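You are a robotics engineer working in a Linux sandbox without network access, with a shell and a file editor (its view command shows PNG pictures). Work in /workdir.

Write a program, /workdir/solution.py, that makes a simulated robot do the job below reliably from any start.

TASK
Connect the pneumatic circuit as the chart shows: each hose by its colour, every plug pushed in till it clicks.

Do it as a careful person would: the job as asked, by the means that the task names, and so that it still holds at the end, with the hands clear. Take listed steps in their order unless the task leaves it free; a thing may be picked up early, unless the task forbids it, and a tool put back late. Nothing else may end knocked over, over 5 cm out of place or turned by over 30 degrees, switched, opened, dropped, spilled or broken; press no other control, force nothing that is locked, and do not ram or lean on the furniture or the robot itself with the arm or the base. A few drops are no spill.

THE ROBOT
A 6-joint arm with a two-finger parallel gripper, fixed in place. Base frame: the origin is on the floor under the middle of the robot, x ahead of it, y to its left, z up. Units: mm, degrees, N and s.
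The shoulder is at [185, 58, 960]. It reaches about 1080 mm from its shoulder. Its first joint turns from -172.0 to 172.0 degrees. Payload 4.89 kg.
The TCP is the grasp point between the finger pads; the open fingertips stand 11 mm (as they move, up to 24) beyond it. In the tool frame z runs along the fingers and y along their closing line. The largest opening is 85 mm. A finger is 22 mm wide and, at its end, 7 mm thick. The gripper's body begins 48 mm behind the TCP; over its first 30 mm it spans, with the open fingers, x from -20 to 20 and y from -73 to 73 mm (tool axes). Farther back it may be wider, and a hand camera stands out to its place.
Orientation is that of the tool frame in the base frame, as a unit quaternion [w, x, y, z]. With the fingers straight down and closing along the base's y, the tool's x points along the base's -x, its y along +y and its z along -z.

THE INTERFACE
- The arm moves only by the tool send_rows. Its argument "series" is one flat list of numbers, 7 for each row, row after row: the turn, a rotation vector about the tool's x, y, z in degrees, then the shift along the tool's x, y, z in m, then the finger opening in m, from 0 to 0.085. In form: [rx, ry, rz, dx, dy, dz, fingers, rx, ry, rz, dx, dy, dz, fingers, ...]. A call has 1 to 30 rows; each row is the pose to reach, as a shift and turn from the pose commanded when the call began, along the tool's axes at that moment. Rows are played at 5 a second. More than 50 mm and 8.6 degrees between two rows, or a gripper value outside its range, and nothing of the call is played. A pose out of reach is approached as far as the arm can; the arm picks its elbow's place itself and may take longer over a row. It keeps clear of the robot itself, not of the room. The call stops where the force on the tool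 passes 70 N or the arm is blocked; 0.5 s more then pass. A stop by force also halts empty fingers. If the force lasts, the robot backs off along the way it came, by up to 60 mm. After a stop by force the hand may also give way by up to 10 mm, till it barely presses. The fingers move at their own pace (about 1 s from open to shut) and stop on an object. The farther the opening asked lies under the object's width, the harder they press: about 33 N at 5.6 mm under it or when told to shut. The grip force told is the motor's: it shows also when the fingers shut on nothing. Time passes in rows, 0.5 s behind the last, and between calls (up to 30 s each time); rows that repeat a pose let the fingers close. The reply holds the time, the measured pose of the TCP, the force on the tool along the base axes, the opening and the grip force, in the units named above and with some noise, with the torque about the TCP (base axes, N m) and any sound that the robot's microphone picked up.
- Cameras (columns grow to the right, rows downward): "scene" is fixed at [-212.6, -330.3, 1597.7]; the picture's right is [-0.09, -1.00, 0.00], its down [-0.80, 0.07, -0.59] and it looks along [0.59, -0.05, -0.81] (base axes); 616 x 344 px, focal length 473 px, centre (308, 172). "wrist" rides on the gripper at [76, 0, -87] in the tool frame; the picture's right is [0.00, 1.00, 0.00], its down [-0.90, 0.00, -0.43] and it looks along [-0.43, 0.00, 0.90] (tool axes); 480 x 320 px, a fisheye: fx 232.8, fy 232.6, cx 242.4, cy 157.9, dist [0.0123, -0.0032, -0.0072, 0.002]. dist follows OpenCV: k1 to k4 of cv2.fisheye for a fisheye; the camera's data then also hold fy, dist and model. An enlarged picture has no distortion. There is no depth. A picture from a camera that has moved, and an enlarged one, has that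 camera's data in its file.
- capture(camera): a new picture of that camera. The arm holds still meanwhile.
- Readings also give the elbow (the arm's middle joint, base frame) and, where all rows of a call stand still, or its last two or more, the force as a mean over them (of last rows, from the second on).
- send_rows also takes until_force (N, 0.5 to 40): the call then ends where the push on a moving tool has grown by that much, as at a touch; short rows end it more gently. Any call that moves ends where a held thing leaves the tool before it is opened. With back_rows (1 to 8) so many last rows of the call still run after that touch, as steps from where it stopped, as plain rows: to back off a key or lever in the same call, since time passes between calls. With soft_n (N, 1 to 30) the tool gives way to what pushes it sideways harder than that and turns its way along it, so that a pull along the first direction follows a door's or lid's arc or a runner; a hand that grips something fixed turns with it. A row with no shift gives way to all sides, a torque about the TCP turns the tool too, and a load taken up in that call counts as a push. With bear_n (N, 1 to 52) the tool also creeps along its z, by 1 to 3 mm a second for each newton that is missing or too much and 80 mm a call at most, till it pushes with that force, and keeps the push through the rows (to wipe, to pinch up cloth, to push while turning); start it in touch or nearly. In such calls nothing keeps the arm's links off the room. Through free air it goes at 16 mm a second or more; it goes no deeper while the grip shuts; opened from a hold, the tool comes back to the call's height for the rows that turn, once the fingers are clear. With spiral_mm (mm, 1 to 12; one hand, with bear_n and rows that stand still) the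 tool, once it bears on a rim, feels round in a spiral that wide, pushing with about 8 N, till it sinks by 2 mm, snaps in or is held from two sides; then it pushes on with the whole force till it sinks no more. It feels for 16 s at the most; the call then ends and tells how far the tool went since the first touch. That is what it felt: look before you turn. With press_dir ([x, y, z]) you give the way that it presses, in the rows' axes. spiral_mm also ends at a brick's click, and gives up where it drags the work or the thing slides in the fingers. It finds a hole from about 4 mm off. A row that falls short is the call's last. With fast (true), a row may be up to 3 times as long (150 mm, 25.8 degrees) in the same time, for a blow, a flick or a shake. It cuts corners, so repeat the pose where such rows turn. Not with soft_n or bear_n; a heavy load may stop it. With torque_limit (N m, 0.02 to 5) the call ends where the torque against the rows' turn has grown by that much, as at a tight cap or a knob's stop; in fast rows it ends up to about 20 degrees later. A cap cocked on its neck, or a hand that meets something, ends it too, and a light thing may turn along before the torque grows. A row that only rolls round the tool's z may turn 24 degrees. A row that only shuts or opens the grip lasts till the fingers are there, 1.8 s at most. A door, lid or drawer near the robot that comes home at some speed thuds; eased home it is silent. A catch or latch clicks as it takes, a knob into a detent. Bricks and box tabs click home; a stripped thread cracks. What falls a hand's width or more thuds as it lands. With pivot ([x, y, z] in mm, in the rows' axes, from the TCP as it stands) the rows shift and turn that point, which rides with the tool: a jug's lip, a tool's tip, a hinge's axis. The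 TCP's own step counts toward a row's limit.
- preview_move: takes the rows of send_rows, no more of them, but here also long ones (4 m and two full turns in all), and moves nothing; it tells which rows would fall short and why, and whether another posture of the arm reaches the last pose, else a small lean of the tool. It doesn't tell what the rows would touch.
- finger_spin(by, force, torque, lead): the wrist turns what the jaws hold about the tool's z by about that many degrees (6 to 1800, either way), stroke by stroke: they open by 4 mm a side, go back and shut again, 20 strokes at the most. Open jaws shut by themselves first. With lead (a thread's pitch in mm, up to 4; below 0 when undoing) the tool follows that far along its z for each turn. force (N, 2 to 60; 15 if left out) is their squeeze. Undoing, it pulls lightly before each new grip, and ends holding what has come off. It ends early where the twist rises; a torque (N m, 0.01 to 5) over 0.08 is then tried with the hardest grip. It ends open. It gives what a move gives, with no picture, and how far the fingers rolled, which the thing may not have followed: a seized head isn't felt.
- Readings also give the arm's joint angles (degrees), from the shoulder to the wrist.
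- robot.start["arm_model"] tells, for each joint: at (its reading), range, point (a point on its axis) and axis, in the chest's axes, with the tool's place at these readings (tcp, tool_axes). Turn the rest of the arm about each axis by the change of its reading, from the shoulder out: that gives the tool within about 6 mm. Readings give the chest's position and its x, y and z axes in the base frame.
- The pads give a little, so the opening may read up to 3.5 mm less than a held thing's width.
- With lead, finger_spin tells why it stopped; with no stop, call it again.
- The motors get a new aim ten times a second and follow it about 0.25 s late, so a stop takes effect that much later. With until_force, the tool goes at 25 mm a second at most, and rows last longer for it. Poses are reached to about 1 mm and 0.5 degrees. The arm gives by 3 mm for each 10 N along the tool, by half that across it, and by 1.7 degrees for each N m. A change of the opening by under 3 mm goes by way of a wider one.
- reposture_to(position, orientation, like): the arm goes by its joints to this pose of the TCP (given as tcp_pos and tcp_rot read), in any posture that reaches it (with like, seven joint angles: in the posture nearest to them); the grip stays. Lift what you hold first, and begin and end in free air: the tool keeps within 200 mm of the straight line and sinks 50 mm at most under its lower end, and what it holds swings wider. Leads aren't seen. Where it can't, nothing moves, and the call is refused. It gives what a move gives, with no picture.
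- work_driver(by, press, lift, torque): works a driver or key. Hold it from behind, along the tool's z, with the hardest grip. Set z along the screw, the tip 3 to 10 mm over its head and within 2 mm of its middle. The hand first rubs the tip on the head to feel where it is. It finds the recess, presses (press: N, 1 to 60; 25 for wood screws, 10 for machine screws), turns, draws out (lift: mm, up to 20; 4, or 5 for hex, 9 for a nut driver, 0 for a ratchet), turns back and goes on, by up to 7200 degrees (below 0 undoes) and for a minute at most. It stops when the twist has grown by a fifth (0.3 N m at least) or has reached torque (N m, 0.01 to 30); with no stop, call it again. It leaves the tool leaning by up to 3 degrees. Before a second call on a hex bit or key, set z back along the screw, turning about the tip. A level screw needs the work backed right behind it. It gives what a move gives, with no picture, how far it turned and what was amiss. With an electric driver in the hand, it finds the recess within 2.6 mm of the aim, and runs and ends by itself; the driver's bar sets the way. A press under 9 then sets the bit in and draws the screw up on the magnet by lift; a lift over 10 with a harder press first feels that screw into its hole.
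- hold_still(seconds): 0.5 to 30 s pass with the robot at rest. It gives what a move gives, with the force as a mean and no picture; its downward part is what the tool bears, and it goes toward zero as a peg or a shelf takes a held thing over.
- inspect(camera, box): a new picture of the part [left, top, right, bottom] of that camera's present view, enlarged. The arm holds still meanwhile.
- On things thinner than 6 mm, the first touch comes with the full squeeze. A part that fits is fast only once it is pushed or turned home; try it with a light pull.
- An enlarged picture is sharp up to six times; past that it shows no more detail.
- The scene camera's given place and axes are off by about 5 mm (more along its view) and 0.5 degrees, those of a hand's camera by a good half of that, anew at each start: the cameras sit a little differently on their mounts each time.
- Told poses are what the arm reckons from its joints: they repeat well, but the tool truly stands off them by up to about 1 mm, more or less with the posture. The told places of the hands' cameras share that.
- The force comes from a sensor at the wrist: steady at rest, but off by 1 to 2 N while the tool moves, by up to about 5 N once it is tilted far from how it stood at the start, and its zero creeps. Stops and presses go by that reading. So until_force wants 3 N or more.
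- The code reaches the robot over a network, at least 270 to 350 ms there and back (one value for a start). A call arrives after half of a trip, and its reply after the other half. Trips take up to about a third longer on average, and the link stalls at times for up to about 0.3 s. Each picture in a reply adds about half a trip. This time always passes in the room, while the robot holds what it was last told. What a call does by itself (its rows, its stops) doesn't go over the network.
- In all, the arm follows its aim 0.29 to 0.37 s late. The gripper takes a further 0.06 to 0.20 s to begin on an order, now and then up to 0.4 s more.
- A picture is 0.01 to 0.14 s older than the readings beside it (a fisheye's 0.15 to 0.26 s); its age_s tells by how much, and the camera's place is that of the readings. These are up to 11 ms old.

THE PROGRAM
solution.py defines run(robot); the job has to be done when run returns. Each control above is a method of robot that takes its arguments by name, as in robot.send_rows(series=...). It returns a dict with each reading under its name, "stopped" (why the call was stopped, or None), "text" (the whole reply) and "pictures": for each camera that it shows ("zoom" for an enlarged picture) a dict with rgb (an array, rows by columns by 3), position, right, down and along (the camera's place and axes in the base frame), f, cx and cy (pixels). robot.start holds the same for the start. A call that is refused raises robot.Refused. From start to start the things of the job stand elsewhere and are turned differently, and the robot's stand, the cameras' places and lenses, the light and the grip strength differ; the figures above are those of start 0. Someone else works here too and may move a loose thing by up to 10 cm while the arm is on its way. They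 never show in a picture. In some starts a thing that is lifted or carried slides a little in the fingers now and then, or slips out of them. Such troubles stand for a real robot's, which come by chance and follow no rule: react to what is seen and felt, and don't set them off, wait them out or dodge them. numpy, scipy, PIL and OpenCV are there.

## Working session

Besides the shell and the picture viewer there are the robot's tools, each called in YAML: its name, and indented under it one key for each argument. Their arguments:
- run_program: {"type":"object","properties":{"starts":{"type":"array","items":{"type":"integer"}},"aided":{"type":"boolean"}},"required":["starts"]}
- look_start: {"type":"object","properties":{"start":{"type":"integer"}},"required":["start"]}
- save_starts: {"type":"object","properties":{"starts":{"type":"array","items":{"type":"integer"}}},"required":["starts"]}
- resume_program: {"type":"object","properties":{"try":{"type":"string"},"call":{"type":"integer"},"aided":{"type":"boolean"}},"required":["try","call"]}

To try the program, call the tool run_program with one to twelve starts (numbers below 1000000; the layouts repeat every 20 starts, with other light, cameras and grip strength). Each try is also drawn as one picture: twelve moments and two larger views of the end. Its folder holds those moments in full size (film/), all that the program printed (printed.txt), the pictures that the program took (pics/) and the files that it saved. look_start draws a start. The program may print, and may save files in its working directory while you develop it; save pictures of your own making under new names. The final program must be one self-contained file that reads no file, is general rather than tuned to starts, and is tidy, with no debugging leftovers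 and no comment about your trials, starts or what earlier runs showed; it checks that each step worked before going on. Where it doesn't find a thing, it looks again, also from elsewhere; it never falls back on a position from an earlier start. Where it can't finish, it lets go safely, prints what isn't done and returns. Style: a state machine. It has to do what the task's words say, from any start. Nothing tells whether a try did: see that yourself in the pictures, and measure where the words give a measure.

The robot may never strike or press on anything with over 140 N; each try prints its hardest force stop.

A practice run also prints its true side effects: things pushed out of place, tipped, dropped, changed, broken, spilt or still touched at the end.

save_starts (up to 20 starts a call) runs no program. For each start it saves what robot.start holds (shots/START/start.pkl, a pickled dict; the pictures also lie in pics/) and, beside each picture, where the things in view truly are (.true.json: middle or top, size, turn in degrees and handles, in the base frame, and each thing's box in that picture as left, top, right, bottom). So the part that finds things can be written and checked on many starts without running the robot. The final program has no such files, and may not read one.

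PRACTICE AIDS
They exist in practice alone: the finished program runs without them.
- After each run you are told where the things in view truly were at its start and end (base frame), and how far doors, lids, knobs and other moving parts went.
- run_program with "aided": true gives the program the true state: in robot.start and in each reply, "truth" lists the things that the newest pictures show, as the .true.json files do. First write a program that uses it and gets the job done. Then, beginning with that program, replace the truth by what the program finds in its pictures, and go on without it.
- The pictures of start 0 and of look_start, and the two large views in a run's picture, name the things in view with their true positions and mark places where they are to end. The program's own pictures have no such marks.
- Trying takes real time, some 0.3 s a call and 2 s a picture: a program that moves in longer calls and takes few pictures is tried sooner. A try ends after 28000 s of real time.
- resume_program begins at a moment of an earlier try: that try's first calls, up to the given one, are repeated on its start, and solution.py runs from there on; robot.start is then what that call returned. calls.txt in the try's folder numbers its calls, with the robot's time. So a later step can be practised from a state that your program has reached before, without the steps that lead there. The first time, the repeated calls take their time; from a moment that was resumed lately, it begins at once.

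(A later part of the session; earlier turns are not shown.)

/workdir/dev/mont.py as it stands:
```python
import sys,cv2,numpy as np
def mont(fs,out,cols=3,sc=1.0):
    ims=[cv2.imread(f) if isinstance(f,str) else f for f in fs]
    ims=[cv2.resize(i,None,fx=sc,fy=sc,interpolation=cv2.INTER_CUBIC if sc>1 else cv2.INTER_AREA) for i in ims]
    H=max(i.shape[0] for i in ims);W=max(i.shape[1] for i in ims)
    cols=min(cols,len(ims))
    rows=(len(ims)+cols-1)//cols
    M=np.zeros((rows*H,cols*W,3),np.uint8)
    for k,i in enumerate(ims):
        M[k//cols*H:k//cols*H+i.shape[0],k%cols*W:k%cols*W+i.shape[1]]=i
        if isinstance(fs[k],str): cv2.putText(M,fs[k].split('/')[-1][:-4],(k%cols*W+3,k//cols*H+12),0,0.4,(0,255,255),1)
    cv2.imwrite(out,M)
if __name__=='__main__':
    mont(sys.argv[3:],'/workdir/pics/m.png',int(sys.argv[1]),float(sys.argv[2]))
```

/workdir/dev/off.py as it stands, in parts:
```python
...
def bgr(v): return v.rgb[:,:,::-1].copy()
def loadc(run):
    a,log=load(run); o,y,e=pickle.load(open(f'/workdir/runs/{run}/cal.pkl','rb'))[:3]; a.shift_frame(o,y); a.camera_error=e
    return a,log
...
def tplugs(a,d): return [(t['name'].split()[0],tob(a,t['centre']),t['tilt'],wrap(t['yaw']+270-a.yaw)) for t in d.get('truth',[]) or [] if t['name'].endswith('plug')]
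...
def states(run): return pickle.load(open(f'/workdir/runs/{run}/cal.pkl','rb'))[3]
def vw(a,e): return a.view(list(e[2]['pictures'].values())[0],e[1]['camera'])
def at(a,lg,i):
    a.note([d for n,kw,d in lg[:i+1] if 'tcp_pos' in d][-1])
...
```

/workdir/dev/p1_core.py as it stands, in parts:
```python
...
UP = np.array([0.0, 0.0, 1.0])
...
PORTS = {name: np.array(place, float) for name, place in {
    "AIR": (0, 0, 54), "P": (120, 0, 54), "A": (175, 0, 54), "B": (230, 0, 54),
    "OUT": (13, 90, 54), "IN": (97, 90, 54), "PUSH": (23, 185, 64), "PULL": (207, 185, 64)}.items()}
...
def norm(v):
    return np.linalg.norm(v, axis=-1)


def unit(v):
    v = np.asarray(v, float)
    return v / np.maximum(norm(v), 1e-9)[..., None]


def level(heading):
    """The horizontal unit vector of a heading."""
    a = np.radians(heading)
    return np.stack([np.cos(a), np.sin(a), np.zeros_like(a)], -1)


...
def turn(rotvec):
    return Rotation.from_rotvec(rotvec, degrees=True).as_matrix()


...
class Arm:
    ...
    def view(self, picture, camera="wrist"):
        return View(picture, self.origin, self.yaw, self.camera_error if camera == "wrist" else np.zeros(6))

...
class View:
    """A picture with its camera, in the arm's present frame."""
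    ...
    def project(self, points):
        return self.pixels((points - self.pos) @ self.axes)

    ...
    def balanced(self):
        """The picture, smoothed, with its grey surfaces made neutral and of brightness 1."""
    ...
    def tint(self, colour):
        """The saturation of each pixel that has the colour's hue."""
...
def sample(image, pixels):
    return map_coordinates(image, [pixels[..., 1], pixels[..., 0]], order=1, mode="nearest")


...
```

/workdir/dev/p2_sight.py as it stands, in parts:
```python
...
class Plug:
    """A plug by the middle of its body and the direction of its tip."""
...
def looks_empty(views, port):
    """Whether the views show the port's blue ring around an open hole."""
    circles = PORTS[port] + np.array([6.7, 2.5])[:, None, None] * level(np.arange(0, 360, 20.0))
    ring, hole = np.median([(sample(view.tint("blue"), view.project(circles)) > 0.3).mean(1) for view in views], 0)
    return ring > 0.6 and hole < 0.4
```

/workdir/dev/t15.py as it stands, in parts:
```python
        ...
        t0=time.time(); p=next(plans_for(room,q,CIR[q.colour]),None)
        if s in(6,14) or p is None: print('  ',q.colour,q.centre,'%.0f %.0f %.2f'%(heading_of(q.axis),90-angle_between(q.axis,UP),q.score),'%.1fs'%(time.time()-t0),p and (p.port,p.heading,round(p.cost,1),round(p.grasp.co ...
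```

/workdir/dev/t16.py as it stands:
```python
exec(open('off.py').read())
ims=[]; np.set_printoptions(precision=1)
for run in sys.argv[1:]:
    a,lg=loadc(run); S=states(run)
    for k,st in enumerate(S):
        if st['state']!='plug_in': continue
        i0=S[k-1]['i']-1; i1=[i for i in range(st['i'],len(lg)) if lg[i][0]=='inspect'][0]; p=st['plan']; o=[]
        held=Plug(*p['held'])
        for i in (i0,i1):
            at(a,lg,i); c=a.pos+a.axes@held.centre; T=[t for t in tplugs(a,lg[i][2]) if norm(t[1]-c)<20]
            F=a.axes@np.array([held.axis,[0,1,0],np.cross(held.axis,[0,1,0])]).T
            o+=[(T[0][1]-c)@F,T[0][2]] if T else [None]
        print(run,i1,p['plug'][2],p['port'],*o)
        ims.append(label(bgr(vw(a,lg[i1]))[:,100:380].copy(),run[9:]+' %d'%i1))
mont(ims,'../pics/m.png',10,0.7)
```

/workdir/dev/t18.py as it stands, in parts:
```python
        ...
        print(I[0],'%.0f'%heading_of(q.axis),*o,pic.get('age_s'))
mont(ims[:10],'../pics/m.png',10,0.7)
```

View /workdir/start0/pics/000_scene.png

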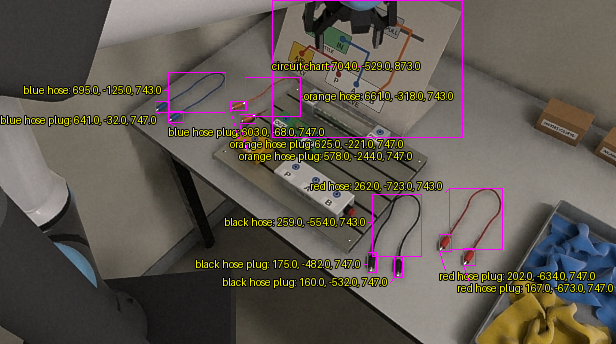

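View /workdir/runs/010_start9/film.png

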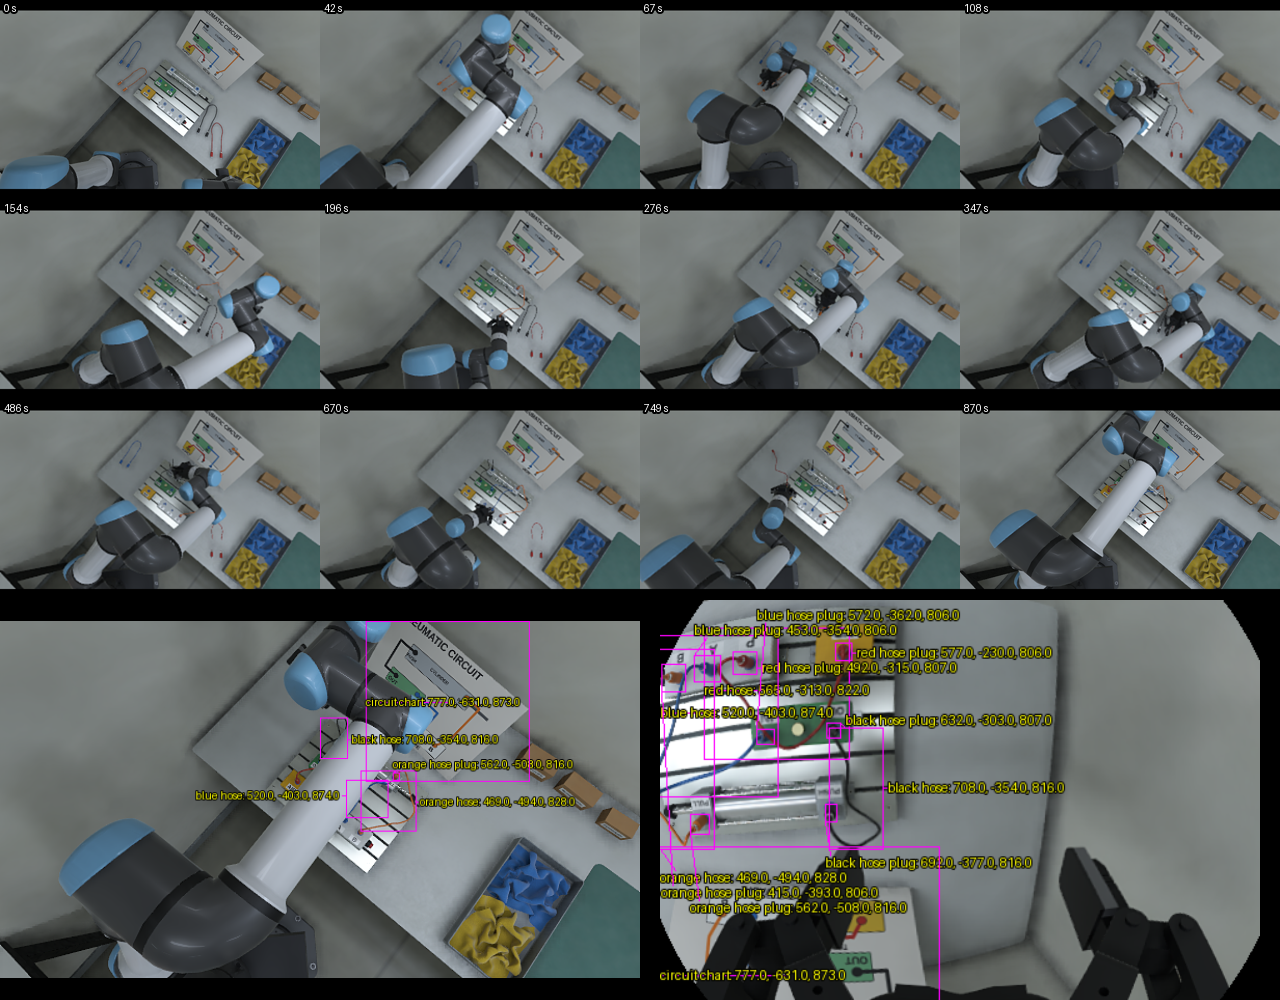

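```bash
cd /workdir; grep -v -e push -e probe runs/010_start9/log.txt | cut -c1-220; cat runs/010_start9/printed.txt | head; cd dev; python3 - <<'E'
exec(open('off.py').read())
a,lg=loadc('010_start9')
print({k:v for k,v in lg[90][2].items() if k not in('pictures','truth')})
for t in a.robot.start['truth']: print(t)
E
```

```text
12 calibrate 5 [ 579.1 -229.   739.8] -135.13 [ 1.9 -0.8  4.4  0.4 -0.3 -0. ]
14 chart [128.6 326.8   0.   -7.2] {'orange': ['B', 'PULL'], 'black': ['OUT', 'PUSH'], 'blue': ['A', 'IN'], 'red': ['AIR', 'P']}
38 PLAN t=61 orange [-127.9  -79.5    7. ] hd -100 rise 0 sc 1.30 slant 45 jaws 25 gcost 0.0 -> PULL h -120 cost 0.1 spot [445. 185.   7.] 0
40 pregrasp 1.30 [-0.   0.2 -0. ] 0.04
42 touch [ 0.3  0.7 -0.8] [ 3.8 -0.3 -0.3]
44 closed 14.10 33.60 [ 3.9 -0.2 -0.6] [-0.3  0.   0.2]
84 PLAN t=153 orange [438.6 225.7   6.6] hd -12 rise 0 sc 1.30 slant 45 jaws 25 gcost 0.0 -> B h -60 cost 0.3
86 pregrasp 1.30 [0.6 0.3 0.1] 0.01
88 no touch [-2.2  2.  -0.6] [1.5 2.5 2.1]
90 closed 13.60 33.90 [ 1.5  2.7 -0.7] [-2.2  1.7  1.3]
121 !! setback the plug did not click into B
147 PLAN t=265 orange [220.8   8.7  60.8] hd -79 rise 0 sc 1.30 slant 45 jaws 25 gcost 0.0 -> B h -105 cost 0.4
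149 pregrasp 1.30 [0.1 0.3 0. ] 0.19
151 touch [-0.7  1.2 -0.5] [ 3.8  0.  -0.4]
153 closed 14.10 33.30 [ 3.6  0.2 -1.4] [-0.3 -1.   0.6]
191 PLAN t=341 black [412.3  24.4   8.2] hd -76 rise 0 sc 1.23 slant 45 jaws 25 gcost 0.5 -> OUT h -30 cost 0.8 spot [-175.  -55.    7.] -140
193 pregrasp 1.29 [0.5 0.  0.1] 0.13
195 touch [-0.  -1.  -2.2] [ 4.   0.6 -0.3]
197 closed 14.10 34.20 [ 3.9  0.4 -0.8] [-0.   0.4 -1.2]
218 !! setback no black plug lies ready where it was expected
244 PLAN t=440 black [-98.5 -45.1   8.2] hd -97 rise 0 sc 1.14 slant 45 jaws 25 gcost 0.7 -> PUSH h 0 cost 1.5
246 pregrasp 1.03 [-0.   0.4 -0.1] 0.32
248 touch [ 0.3 -2.2  1. ] [ 3.7 -0.1 -0.3]
250 closed 14.10 33.50 [ 4.1  0.  -0.9] [-0.1  0.1  1.9]
297 PLAN t=537 blue [-217.6   49.5    6.5] hd -79 rise 0 sc 1.30 slant 38 jaws 25 gcost 0.6 -> IN h -15 cost 2.1 spot [-135.  125.    7.] -180
299 pregrasp 1.30 [0.3 0.5 0. ] 0.09
301 touch [ 0.5  0.3 -0.5] [ 3.  -0.2 -0.2]
303 closed 14.10 33.70 [ 3.  0. -1.] [-0.4 -0.6  0.5]
324 !! setback no blue plug lies ready where it was expected
350 PLAN t=629 blue [-163.9  223.2    6.8] hd 170 rise 0 sc 1.30 slant 45 jaws 25 gcost 0.8 -> A h -105 cost 1.7
352 pregrasp 1.30 [-0.3  0.8 -0.1] 0.29
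354 touch [ 0.3 -0.6 -0.7] [-0.3  1.   1.2]
356 closed 13.60 33.50 [0.2 0.7 0.2] [-0.5 -0.2  0.2]
397 PLAN t=719 red [496.1 -46.1   7.6] hd -57 rise 0 sc 1.30 slant 45 jaws 25 gcost 0.0 -> AIR h -60 cost 0.2 spot [-215.  105.    7.] 160
399 pregrasp 1.30 [0.7 0.2 0.1] 0.04
401 no touch [-0.   0.5 -1.5] [ 2.9  0.6 -0.3]
403 closed 14.10 34.10 [ 3.2  0.9 -1.3] [-0.2  0.6  2.4]
433 PLAN t=794 red [-237.1  152.6    6. ] hd 149 rise 0 sc 1.30 slant 45 jaws 25 gcost 0.4 -> P h -90 cost 1.7
435 pregrasp 1.30 [-0.1  1.1 -0. ] 0.20
437 touch [-0.5  0.5  0.1] [-1.2  1.2  1. ]
439 closed 13.60 33.50 [-1.1  1.3  0.5] [ 0.2 -0.   1.2]
setback: the plug did not click into B
setback: no black plug lies ready where it was expected
setback: no blue plug lies ready where it was expected
seated: ['A', 'AIR', 'B', 'IN', 'OUT', 'P', 'PULL', 'PUSH']
{'stopped': None, 'text': '3.72 times; it has an f, cx and cy of its own', '3.72 times; it has an f, cx and cy of its own': ''}
{'name': 'red hose', 'centre': [289.0, -595.0, 743.0], 'corners': [[211.0, -551.0, 747.0], [200.0, -602.0, 747.0], [349.0, -625.0, 742.0], [360.0, -595.0, 742.0]], 'top_z': 747.0}
{'name': 'red hose plug', 'centre': [193.0, -548.0, 747.0], 'size': [14.0, 14.0, 42.0], 'yaw': -102.0, 'tilt': 90, 'foot_top_z': [740.0, 754.0]}
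{'name': 'red hose plug', 'centre': [182.0, -598.0, 747.0], 'size': [14.0, 14.0, 42.0], 'yaw': -102.0, 'tilt': 90, 'foot_top_z': [740.0, 754.0]}
{'name': 'blue hose', 'centre': [868.0, -150.0, 743.0], 'corners': [[812.0, -80.0, 747.0], [782.0, -123.0, 747.0], [920.0, -200.0, 742.0], [934.0, -172.0, 742.0]], 'top_z': 747.0}
{'name': 'blue hose plug', 'centre': [796.0, -69.0, 747.0], 'size': [14.0, 14.0, 42.0], 'yaw': -125.0, 'tilt': 90, 'foot_top_z': [740.0, 754.0]}
{'name': 'blue hose plug', 'centre': [767.0, -112.0, 747.0], 'size': [14.0, 14.0, 42.0], 'yaw': -125.0, 'tilt': 90, 'foot_top_z': [740.0, 754.0]}
{'name': 'black hose', 'centre': [404.0, -571.0, 743.0], 'corners': [[345.0, -504.0, 747.0], [318.0, -548.0, 747.0], [455.0, -619.0, 742.0], [470.0, -584.0, 742.0]], 'top_z': 747.0}
{'name': 'black hose plug', 'centre': [329.0, -494.0, 747.0], 'size': [14.0, 14.0, 42.0], 'yaw': -121.0, 'tilt': 90, 'foot_top_z': [740.0, 754.0]}
{'name': 'black hose plug', 'centre': [302.0, -538.0, 747.0], 'size': [14.0, 14.0, 42.0], 'yaw': -122.0, 'tilt': 90, 'foot_top_z': [740.0, 754.0]}
{'name': 'orange hose', 'centre': [693.0, -154.0, 743.0], 'corners': [[623.0, -99.0, 747.0], [716.0, -222.0, 742.0], [745.0, -202.0, 742.0], [665.0, -69.0, 747.0]], 'top_z': 747.0}
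{'name': 'orange hose plug', 'centre': [655.0, -54.0, 747.0], 'size': [14.0, 14.0, 42.0], 'yaw': -145.0, 'tilt': 90, 'foot_top_z': [740.0, 754.0]}
{'name': 'orange hose plug', 'centre': [612.0, -84.0, 747.0], 'size': [14.0, 14.0, 42.0], 'yaw': -145.0, 'tilt': 90, 'foot_top_z': [740.0, 754.0]}
{'name': 'yellow cloth', 'centre': [100.0, -727.0, 757.0], 'corners': [[105.0, -590.0, 745.0], [-21.0, -728.0, 745.0], [117.0, -846.0, 745.0], [224.0, -710.0, 745.0]], 'top_z': 791.0, 'own_corners': [[224.0, -710.0, 745.0], [105.0, -590.0, 745.0], [-21.0, -728.0, 745.0], [117.0, -846.0, 745.0]], 'lies_open': 0.45}
{'name': 'grey wash tub', 'centre': [165.0, -787.0, 762.0], 'size': [200.0, 370.0, 45.0], 'yaw': -135.0, 'tilt': 0, 'foot_top_z': [740.0, 785.0]}
```

```bash
cd /workdir/dev; python3 t16.py 010_start0 010_start3 010_start9 010_start12 | cut -c1-150; python3 t19.py | cut -c1-260
```

```text
010_start0 82 orange B [-1.8  0.5  0.6] 90 [-2.3  0.2 -0.5] 2
010_start0 109 orange PULL [-2.4  0.   0.3] 90 [-2.6 -0.2 -0.3] 0
010_start0 153 black PUSH [-2.9  0.5  3.6] 90 [-2.3  1.   3.1] 1
010_start0 205 black OUT [0.3 0.5 2.2] 64 [-0.2 -0.   1.3] 4
010_start0 254 blue IN [-0.7  0.2  0.3] 90 [-1.4 -0.1  0.4] 3
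010_start0 307 blue A [ 0.8 -0.3  0.2] 90 [0.9 0.9 0.2] 1
010_start0 352 red AIR [-2.   1.3  0.5] 90 [-1.7  0.   0.4] 2
010_start3 50 orange B [-1.9 -0.6  0.1] 90 [-1.9  0.5  0.4] 1
010_start3 78 orange PULL [ 0.2 -0.4  0.1] 88 [-0.6 -0.1  0. ] 3
010_start3 147 black PUSH [-1.1 -0.2 -0.1] 90 [-1.5  0.2  0.2] 1
010_start3 200 blue A [-3.  -0.1  0.3] 90 [-2.8  0.1  0.7] 1
010_start3 335 black OUT [-2.3 -0.5  3.1] 90 [-2.2  0.2  3.4] 1
010_start3 468 black OUT [-1.7 -0.1  0.1] 90 [-2.  -0.4  0.4] 1
010_start3 514 blue IN [-0.4 -0.4 -1.8] 79 [-1.3 -0.1 -1.4] 1
010_start9 48 orange PULL [ 0.1 -0.2 -0. ] 90 [-0.4  0.2  0.5] 2
010_start9 93 orange B [ 4.5 -0.5  0.8] 90 [ 3.7 -0.1  1.5] 2
010_start9 156 orange B [-0.7  0.2  0.2] 90 [-0.6 -0.1  1. ] 1
010_start9 202 black OUT [ 1.  -0.5 -0.2] 90 [ 1.4 -0.3  0.2] 5
010_start9 254 black PUSH [-0.1 -0.4  2.9] 90 [ 0.3 -0.2  2.9] 2
010_start9 307 blue IN [-0.3 -0.6 -0.2] 90 [ 0.1 -0.6  0.6] 3
010_start9 360 blue A [-3.   0.5 -0.2] 87 [-2.6  0.1 -0.2] 3
010_start9 408 red AIR [ 1.9 -0.1  2.9] 90 [ 1.5 -0.5  3.2] 2
010_start9 443 red P [-1.9  0.4 -0.1] 90 [-0.3 -0.2  0.8] 1
010_start12 48 orange PULL [1.3 0.1 0.2] 89 [ 1.4  0.1 -0.1] 1
010_start12 89 orange B [ 1.6 -0.1  0.2] 90 [ 0.8 -0.4 -0.4] 4
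010_start12 133 black PUSH [ 1.2 -0.2  0.2] 90 [ 1.9 -0.5  0.3] 0
010_start12 185 blue A [ 0.7 -0.4 -0. ] 90 [0.7 0.1 0. ] 1
010_start12 211 blue IN [-1.   0.5  0.2] 90 [-1.5  0.1  0.3] 3
010_start12 257 red AIR [ 1.5 -0.1 -0. ] 90 [ 2.   0.4 -0.9] 7
010_start12 290 red P [-2.2  0.1  0.5] 90 [-1.6  0.1  1.3] 1
010_start9 tool [ 76.28   0.02 -86.66] world [-1.29  0.84  0.23] rms 0.27 cal [ 1.93 -0.79  4.44  0.42 -0.32 -0.03]
   rot world [-0.04  0.08  0.08] rms 0.064 0.054
    (182, 127, 302, 247) [[0.0, 1.0, 0.0], [-0.903, 0.0, -0.43], [-0.43, 0.0, 0.903]]
010_start0 tool [ 76.31   0.02 -86.7 ] world [ 0.43 -1.25  0.17] rms 0.24 cal [ 0.32  1.55 -0.73  0.01  0.16  0.02]
   rot world [-0.07  0.01 -0.03] rms 0.055 0.052
    (182, 127, 302, 247) [[0.0, 1.0, 0.0], [-0.903, 0.0, -0.43], [-0.43, -0.0, 0.903]]
010_start3 tool [ 76.31   0.06 -86.69] world [ 0.11 -1.42  0.2 ] rms 0.24 cal [-0.27 -0.18  9.75  0.03 -0.4  -0.14]
   rot world [-0.02  0.02 -0.  ] rms 0.048 0.047
    (182, 127, 302, 247) [[0.0, 1.0, 0.0], [-0.903, 0.0, -0.431], [-0.431, -0.0, 0.903]]
010_start12 tool [ 76.29   0.02 -86.8 ] world [-0.41  1.53  0.09] rms 0.23 cal [ 0.82  0.21 -3.69 -0.1   0.05 -0.31]
   rot world [-0.01 -0.06 -0.01] rms 0.051 0.048
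    (182, 127, 302, 247) [[-0.0, 1.0, -0.0], [-0.903, -0.0, -0.43], [-0.43, 0.0, 0.903]]
{'position': array([ 247.1, -546.7, 1158.4]), 'right': array([0.69, 0.72, 0.05]), 'down': array([ 0.61, -0.62,  0.49]), 'along': array([ 0.38, -0.31, -0.87]), 'f': 416.6, 'cx': 243.6, 'cy': 373.7, 'age_s': 0.188}
```

View /workdir/pics/m.png

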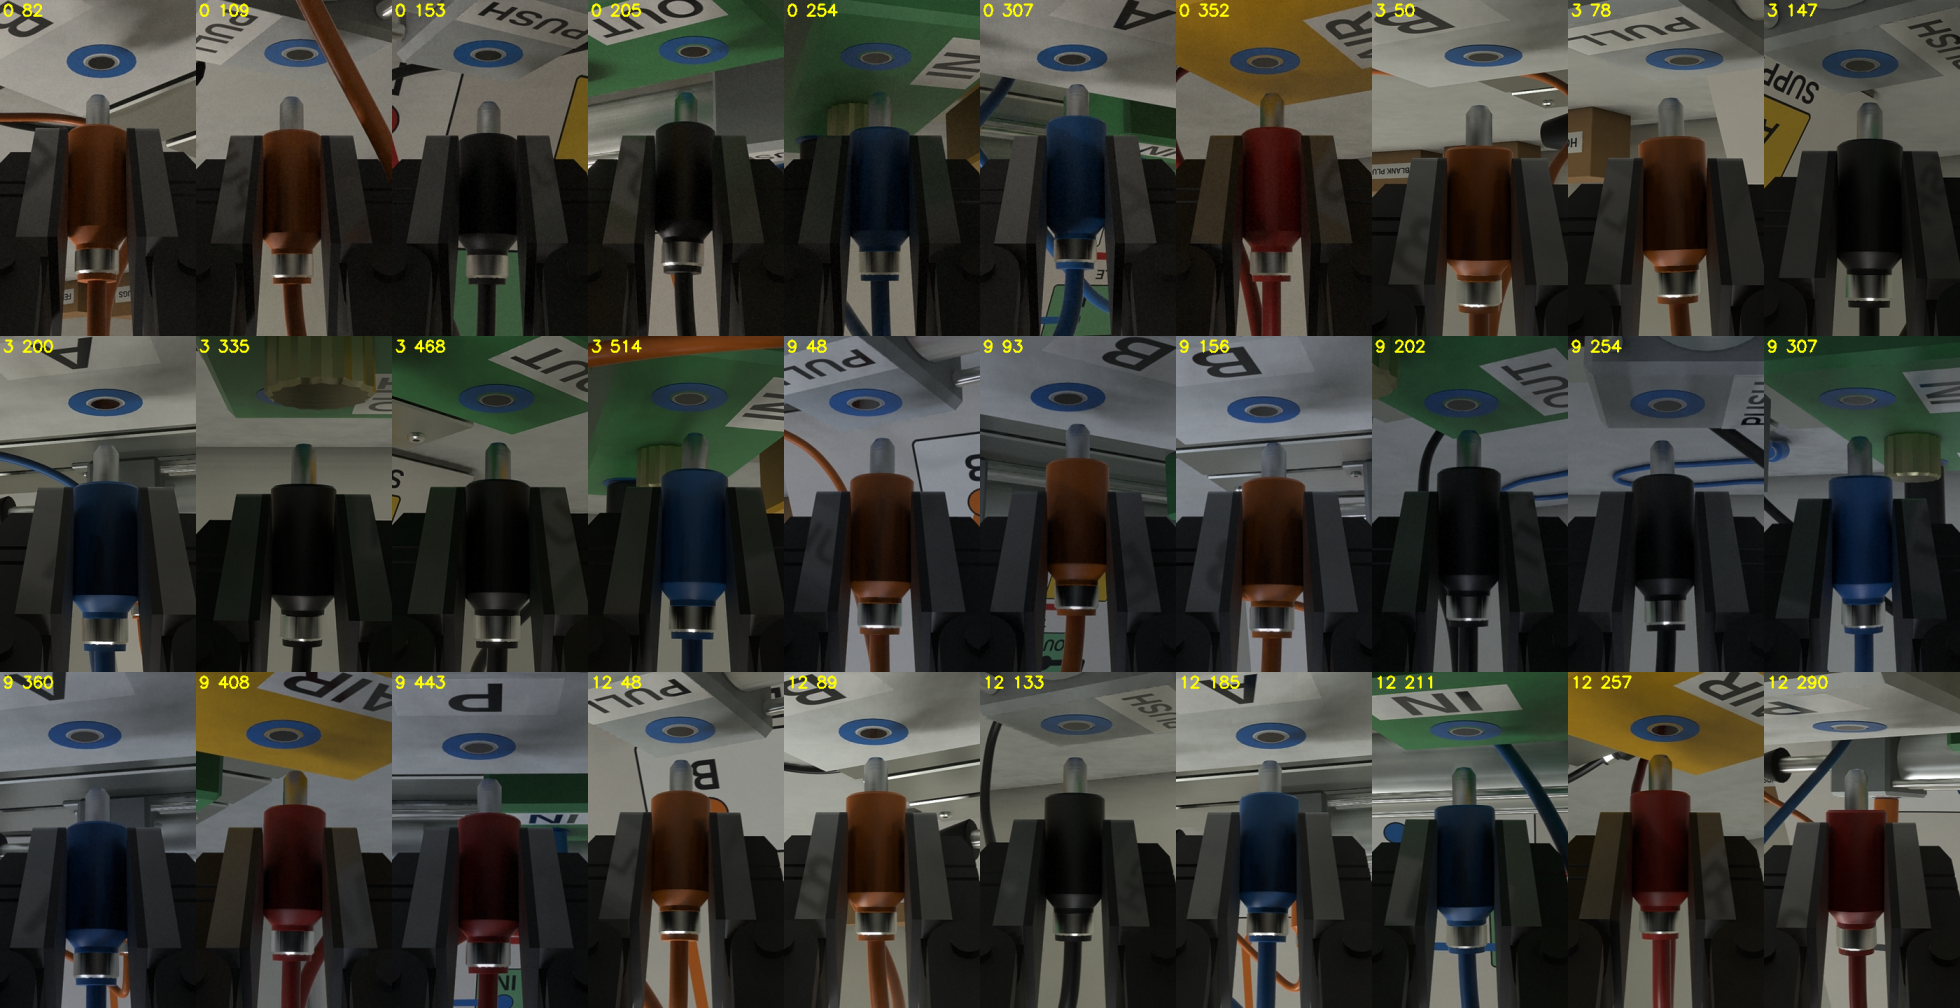

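```bash
cd /workdir/dev; cp -r /workdir/dev /tmp/dev_v1; cat > t20.py <<'E'
exec(open('off.py').read())
def edge_maps(view, blur):
    """0 to 1: how sharply the picture changes from column to column and from row to row."""
    image = cv2.GaussianBlur(np.sqrt(view.balanced()), (0, 0), 0.8)
    changes = [norm(np.gradient(image, axis=axis)) for axis in (1, 0)]
    return [cv2.GaussianBlur(change / (change + 0.03), (0, 0), blur) for change in changes]

def fit_held(view, plug, side):
    rims = [(along, radius * np.sin(a), radius * np.cos(a))
            for along, radius, count in ((20.5, 1.5, 3), (11, 6.6, 11), (-11, 6.85, 5), (-15, 4.5, 5), (-19.6, 4.5, 5), (-21, 3.9, 3))
            for a in np.linspace(-0.9, 0.9, count)]
    flanks = [(along, sign * radius, 0) for sign in (-1, 1)
              for along, radius in ((13, 2.7), (15.5, 2.7), (18, 2.7), (9.5, 6.85), (7, 6.85), (-9, 6.85), (-12, 6.25), (-14, 5.1), (-16, 4.5), (-18.5, 4.5))]
    along, across, near = np.array(flanks + rims).T[..., None]
    sight = unit(plug.centre - view.pos)
    shifts = np.array([np.cross(sight, side), side, sight])
    best = np.zeros(4)
    for blur, steps, counts in ((2.0, (0.4, 0.5, 2.0, 6.0), (25, 3, 4, 6)), (0.7, (0.15, 0.15, 0.5, 2.0), (5, 3, 8, 5))):
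        tries = best + steps * np.array(list(itertools.product(*(range(-n, n + 1) for n in counts))))
        centres, axes = plug.centre + tries[:, :3] @ shifts, turn(tries[:, 3:] * side) @ plug.axis
        fronts = np.cross(axes, side) * -np.sign(np.cross(plug.axis, side) @ sight)
        pixels = view.project(centres[:, None] + along * axes[:, None] + across * side + near * fronts[:, None])
        columns, rows = edge_maps(view, blur)
        scores = np.hstack([sample(columns, pixels[:, :len(flanks)]), sample(rows, pixels[:, len(flanks):])]).mean(1)
        k = (scores - np.abs(tries) @ PR).argmax()
        best = tries[k]
    global PX; PX=pixels[k]
    return Plug(centres[k], axes[k], plug.colour, scores[k])
PR=np.array([0.002,0,0.003,0.001])
ims=[]; np.set_printoptions(precision=1); E=[]
for run in sys.argv[1:]:
    a,lg=loadc(run); S=states(run); s0=a.robot.start
    w,x,y,z=s0['tcp_rot']; off=s0['pictures']['wrist']['position']-np.array(s0['tcp_pos'])-Rotation.from_quat([x,y,z,w]).apply([76.3,0,-86.7])
    for k,st in enumerate(S):
        if st['state']!='plug_in': continue
        i=[i for i in range(st['i'],len(lg)) if lg[i][0]=='inspect'][0]; p=st['plan']
        held=Plug(*p['held']); at(a,lg,i); q=Plug(a.pos+a.axes@held.centre,a.axes@held.axis)
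        T=[t for t in tplugs(a,lg[i][2]) if norm(t[1]-q.centre)<20][0]
        F=a.axes@np.array([held.axis,[0,1,0],np.cross(held.axis,[0,1,0])]).T
        v=View(lg[i][2]['pictures']['zoom'],a.origin+off,a.yaw,a.camera_error); t0=time.time()
        f=fit_held(v,q,a.axes[:,1])
        print(run[9:],i,p['plug'][2][:3],(T[1]-q.centre)@F,T[2],'fit',(f.centre-q.centre)@F,'%.0f %.2f'%(np.degrees(f.axis@F[:,2]),f.score),'%.1fs'%(time.time()-t0)); E.append((f.centre-T[1])@F)
        im=(255*(bgr(v)/255)**.6).astype(np.uint8)
        for P in PX: cv2.circle(im,tuple(P.round().astype(int)),1,(0,255,0),-1)
        ims.append(im[110:460,170:310])
print(np.mean(E,0),np.std(E,0))
mont(ims[::3],'../pics/m.png',10,1.4)
E
python3 t20.py 010_start0 010_start3 010_start9 010_start12
```

```text
0 82 ora [-2.3  0.2 -0.5] 2 fit [-1.4  0.   0.4] -2 0.66 0.7s
0 109 ora [-2.6 -0.2 -0.3] 0 fit [-1.5 -0.2  1.3] -0 0.69 0.5s
0 153 bla [-2.3  1.   3.1] 1 fit [-1.8  0.1  3.4] 2 0.71 0.5s
0 205 bla [-0.2 -0.   1.3] 4 fit [0.1 0.1 1.5] 6 0.65 0.5s
0 254 blu [-1.4 -0.1  0.4] 3 fit [-1.  -0.2  0.2] -2 0.68 0.6s
0 307 blu [0.9 0.9 0.2] 1 fit [ 1.6 -0.   0.7] -0 0.68 0.6s
0 352 red [-1.7  0.   0.4] 2 fit [-1.1 -0.3 -0.3] -0 0.68 0.5s
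3 50 ora [-1.9  0.5  0.4] 1 fit [-1.2  0.4  0.6] 2 0.68 0.5s
3 78 ora [-0.6 -0.1  0. ] 3 fit [0.4 0.2 1. ] 2 0.59 0.5s
3 147 bla [-1.5  0.2  0.2] 1 fit [-1.   0.2 -0.3] 2 0.72 0.4s
3 200 blu [-2.8  0.1  0.7] 1 fit [-2.1  0.2  1.4] 0 0.69 0.3s
3 335 bla [-2.2  0.2  3.4] 1 fit [-1.3  0.3  3.6] -0 0.71 0.4s
3 468 bla [-2.  -0.4  0.4] 1 fit [-1.8  0.2  1.3] 0 0.73 0.3s
3 514 blu [-1.3 -0.1 -1.4] 1 fit [-0.3  0.1 -1. ] 0 0.67 0.4s
9 48 ora [-0.4  0.2  0.5] 2 fit [ 0.6  0.8 -0.1] -0 0.71 0.4s
9 93 ora [ 3.7 -0.1  1.5] 2 fit [4.6 0.9 3.3] -4 0.70 0.4s
9 156 ora [-0.6 -0.1  1. ] 1 fit [0. 1. 1.] 0 0.69 0.4s
9 202 bla [ 1.4 -0.3  0.2] 5 fit [1.7 0.8 0.2] -4 0.71 0.4s
9 254 bla [ 0.3 -0.2  2.9] 2 fit [0.9 0.7 2.9] 2 0.69 0.4s
9 307 blu [ 0.1 -0.6  0.6] 3 fit [0.8 0.3 1. ] 0 0.68 0.4s
9 360 blu [-2.6  0.1 -0.2] 3 fit [-2.1  0.9 -0.2] 4 0.67 0.4s
9 408 red [ 1.5 -0.5  3.2] 2 fit [2.5 1.6 3.6] -0 0.73 0.4s
9 443 red [-0.3 -0.2  0.8] 1 fit [-0.1  1.   0.5] 2 0.70 0.4s
12 48 ora [ 1.4  0.1 -0.1] 1 fit [ 1.6 -0.4 -0.3] 2 0.73 0.4s
12 89 ora [ 0.8 -0.4 -0.4] 4 fit [ 1.4 -0.6 -0.3] -2 0.68 0.4s
12 133 bla [ 1.9 -0.5  0.3] 0 fit [ 2.1 -0.4  0.4] 2 0.70 0.4s
12 185 blu [0.7 0.1 0. ] 1 fit [ 0.9 -0.1 -0.7] 2 0.70 0.4s
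12 211 blu [-1.5  0.1  0.3] 3 fit [-0.5 -0.8  0. ] -0 0.70 0.4s
12 257 red [ 2.   0.4 -0.9] 7 fit [ 2.4 -0.5 -0.4] -6 0.69 0.4s
12 290 red [-1.6  0.1  1.3] 1 fit [-1.4 -1.   1.4] 2 0.70 0.4s
[0.6 0.2 0.2] [0.3 0.7 0.6]
```

View /workdir/pics/m.png

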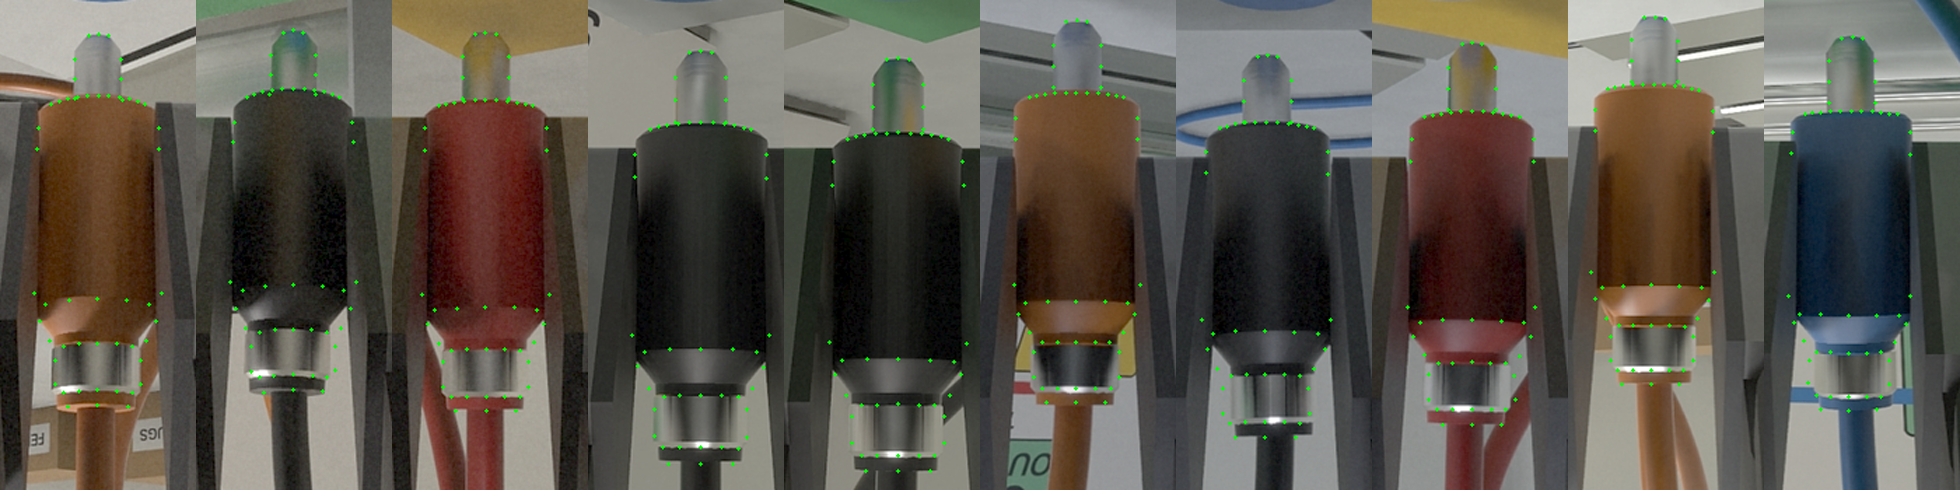

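```bash
cd /workdir/dev; for s in 12 3; do grep -e push -e probe ../runs/010_start$s/log.txt | sed -E 's/^[0-9]+ +push ([-0-9.]+) \[.* ([-0-9.]+) *\] (.*)/\1:\2\3/; s/None//; s/^[0-9]+ probe/\nP/' | tr '\n' ' ' | sed 's/P /\n/g' | head -12 | cut -c1-200; done
cat > t21.py <<'E'
exec(open('off.py').read())
ims=[]
for run in ['010_start3','010_start0','010_start9','010_start12']:
    a,lg=loadc(run); S=states(run)
    for k,st in enumerate(S[:-1]):
        if st['state']!='survey': continue
        I=[i for i in range(st['i'],S[k+1]['i']) if lg[i][0]=='inspect'][3:6]
        vs=[vw(a,lg[i]) for i in I]; o=[]
        T=tplugs(a,lg[I[0]][2])
        for port in ('OUT','PUSH','A','IN','B'):
            circles = PORTS[port] + np.array([6.2, 2.5])[:, None, None] * level(np.arange(0, 360, 20.0))
            r=np.array([(sample(view.tint("blue"), view.project(circles)) > 0.3).mean(1) for view in vs])
            full=any(norm(t[1]-PORTS[port]-11*UP)<4 for t in T)
            o.append('%s%s %s/%s'%(port,'*' if full else ' ',''.join('%x'%round(x*10) for x in r[:,0]),''.join('%x'%round(x*10) for x in r[:,1])))
            if full and looks_empty(vs,port):
                for v in vs:
                    x,y=v.project(PORTS[port]).astype(int); ims.append(bgr(v)[y-25:y+25,x-25:x+25])
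        print(run[9:],I[0],*o)
mont(ims[:9],'../pics/m.png',9,3)
E
python3 t21.py
```

```text
 
0 0 2.02 5.25  
2.50 0 2.12 5.35  
-2.50 0 0.12 8.49  
5 0 0.12 9.73  
-5 0 -0.58 8.98  
1.30 2.50 2.32 5.01 3.52:7.1 4.22:8.9 5.02:12.1 8.22:9.8snap  
0 0 2.92 6.58 3.82:9.5 6.42:9.9 7.92:9.7snap  
0 0 2.41 6.11 3.11:8.8 3.91:10.9 6.91:10.7snap  
0 0 3.52 7.86 4.52:10.5 6.72:10. 9.02:9.4snap  
0 0 3.91 4.86 5.11:6.8 5.81:9.3 6.71:12.4 9.61:10.3snap  
0 0 -0.18 12.07  
 
0 0 3.82 2.09 4.92:4.3 6.32:6.3 7.32:9.5 8.12:12.2 10.92:9.2snap  
0 0 1.32 6.94  
2.50 0 1.32 6.90  
-2.50 0 1.12 7.49  
5 0 1.02 7.18  
-5 0 1.12 7.74  
1.30 2.50 0.92 7.21  
-1.30 2.50 1.02 7.06  
1.30 -2.50 2.52 5.17 3.82:5.7 5.02:7.9 5.62:11. 6.72:13.8 9.02:12.2 10.02:14.9snap  
0 0 4.33 3.00 5.13:4.7 6.13:6.8 6.93:9.4 10.03:9.3snap  
0 0 3.73 3.73 3.93:6.8 4.23:10.9 7.73:7.5 8.23:10.6 9.13:13.3 10.53:14.6 13.03:12.8 13.13:18.3  
3 23 OUT  aaa/000 PUSH  aaa/000 A  aaa/000 IN  aaa/000 B  aaa/000
3 119 OUT  aaa/000 PUSH  aaa/000 A  aaa/000 IN  aaa/000 B* 000/000
3 173 OUT  aaa/000 PUSH* 435/000 A  aaa/000 IN  aaa/000 B* 000/000
3 308 OUT  aaa/000 PUSH* 446/000 A  aaa/000 IN  aaa/000 B* 000/000
3 442 OUT  aaa/000 PUSH* 245/000 A  aaa/000 IN  aaa/000 B* 000/000
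3 487 OUT* 445/000 PUSH* 045/000 A  aaa/000 IN  aaa/000 B* 100/000
0 20 OUT  aaa/000 PUSH  aaa/000 A  aaa/000 IN  aaa/000 B  aaa/000
0 54 OUT  aaa/000 PUSH  aaa/000 A  aaa/000 IN  aaa/000 B  aaa/000
0 128 OUT  aaa/000 PUSH  aaa/000 A  aaa/000 IN  aaa/000 B* 000/000
0 181 OUT  aaa/000 PUSH* 445/000 A  aaa/000 IN  aaa/000 B* 000/000
0 227 OUT* 446/000 PUSH* 345/000 A  aaa/000 IN  aaa/000 B* 000/000
0 280 OUT* 487/040 PUSH* 245/000 A  aaa/000 IN* a9a/9aa B* 000/000
0 324 OUT* 035/000 PUSH* 024/000 A* aa8/a7a IN* aaa/9aa B* 320/000
9 21 OUT  aaa/000 PUSH  aaa/000 A  aaa/000 IN  aaa/000 B  aaa/000
9 130 OUT  aaa/001 PUSH  aaa/000 A  aaa/000 IN  aaa/000 B  535/000
9 174 OUT  aaa/000 PUSH  aaa/000 A  aaa/000 IN  aaa/000 B* 000/000
9 227 OUT* 555/000 PUSH  aaa/003 A  aaa/000 IN  aaa/001 B* 000/000
9 280 OUT* 555/000 PUSH* 345/000 A  aaa/000 IN  aaa/000 B* 000/000
9 333 OUT* 455/000 PUSH* 355/000 A  aaa/000 IN* aaa/aaa B* 000/000
9 380 OUT* 446/000 PUSH* 255/000 A* aaa/a9a IN* aaa/aaa B* 000/000
9 460 OUT* 456/000 PUSH* 445/000 A* a9a/a9a IN* 76a/a6a B* 000/000
12 20 OUT  aaa/000 PUSH  aaa/000 A  aaa/000 IN  aaa/000 B  aaa/000
12 106 OUT  aaa/000 PUSH  aaa/000 A  aaa/000 IN  aaa/000 B* 000/000
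12 158 OUT  aaa/000 PUSH* 535/000 A  aaa/000 IN  aaa/000 B* 000/000
12 229 OUT  aaa/000 PUSH* 535/000 A* 9aa/aa7 IN* aaa/aaa B* 000/000
12 309 OUT  aaa/000 PUSH* 535/000 A* 9a9/aa8 IN* aaa/aaa B* 000/000
```

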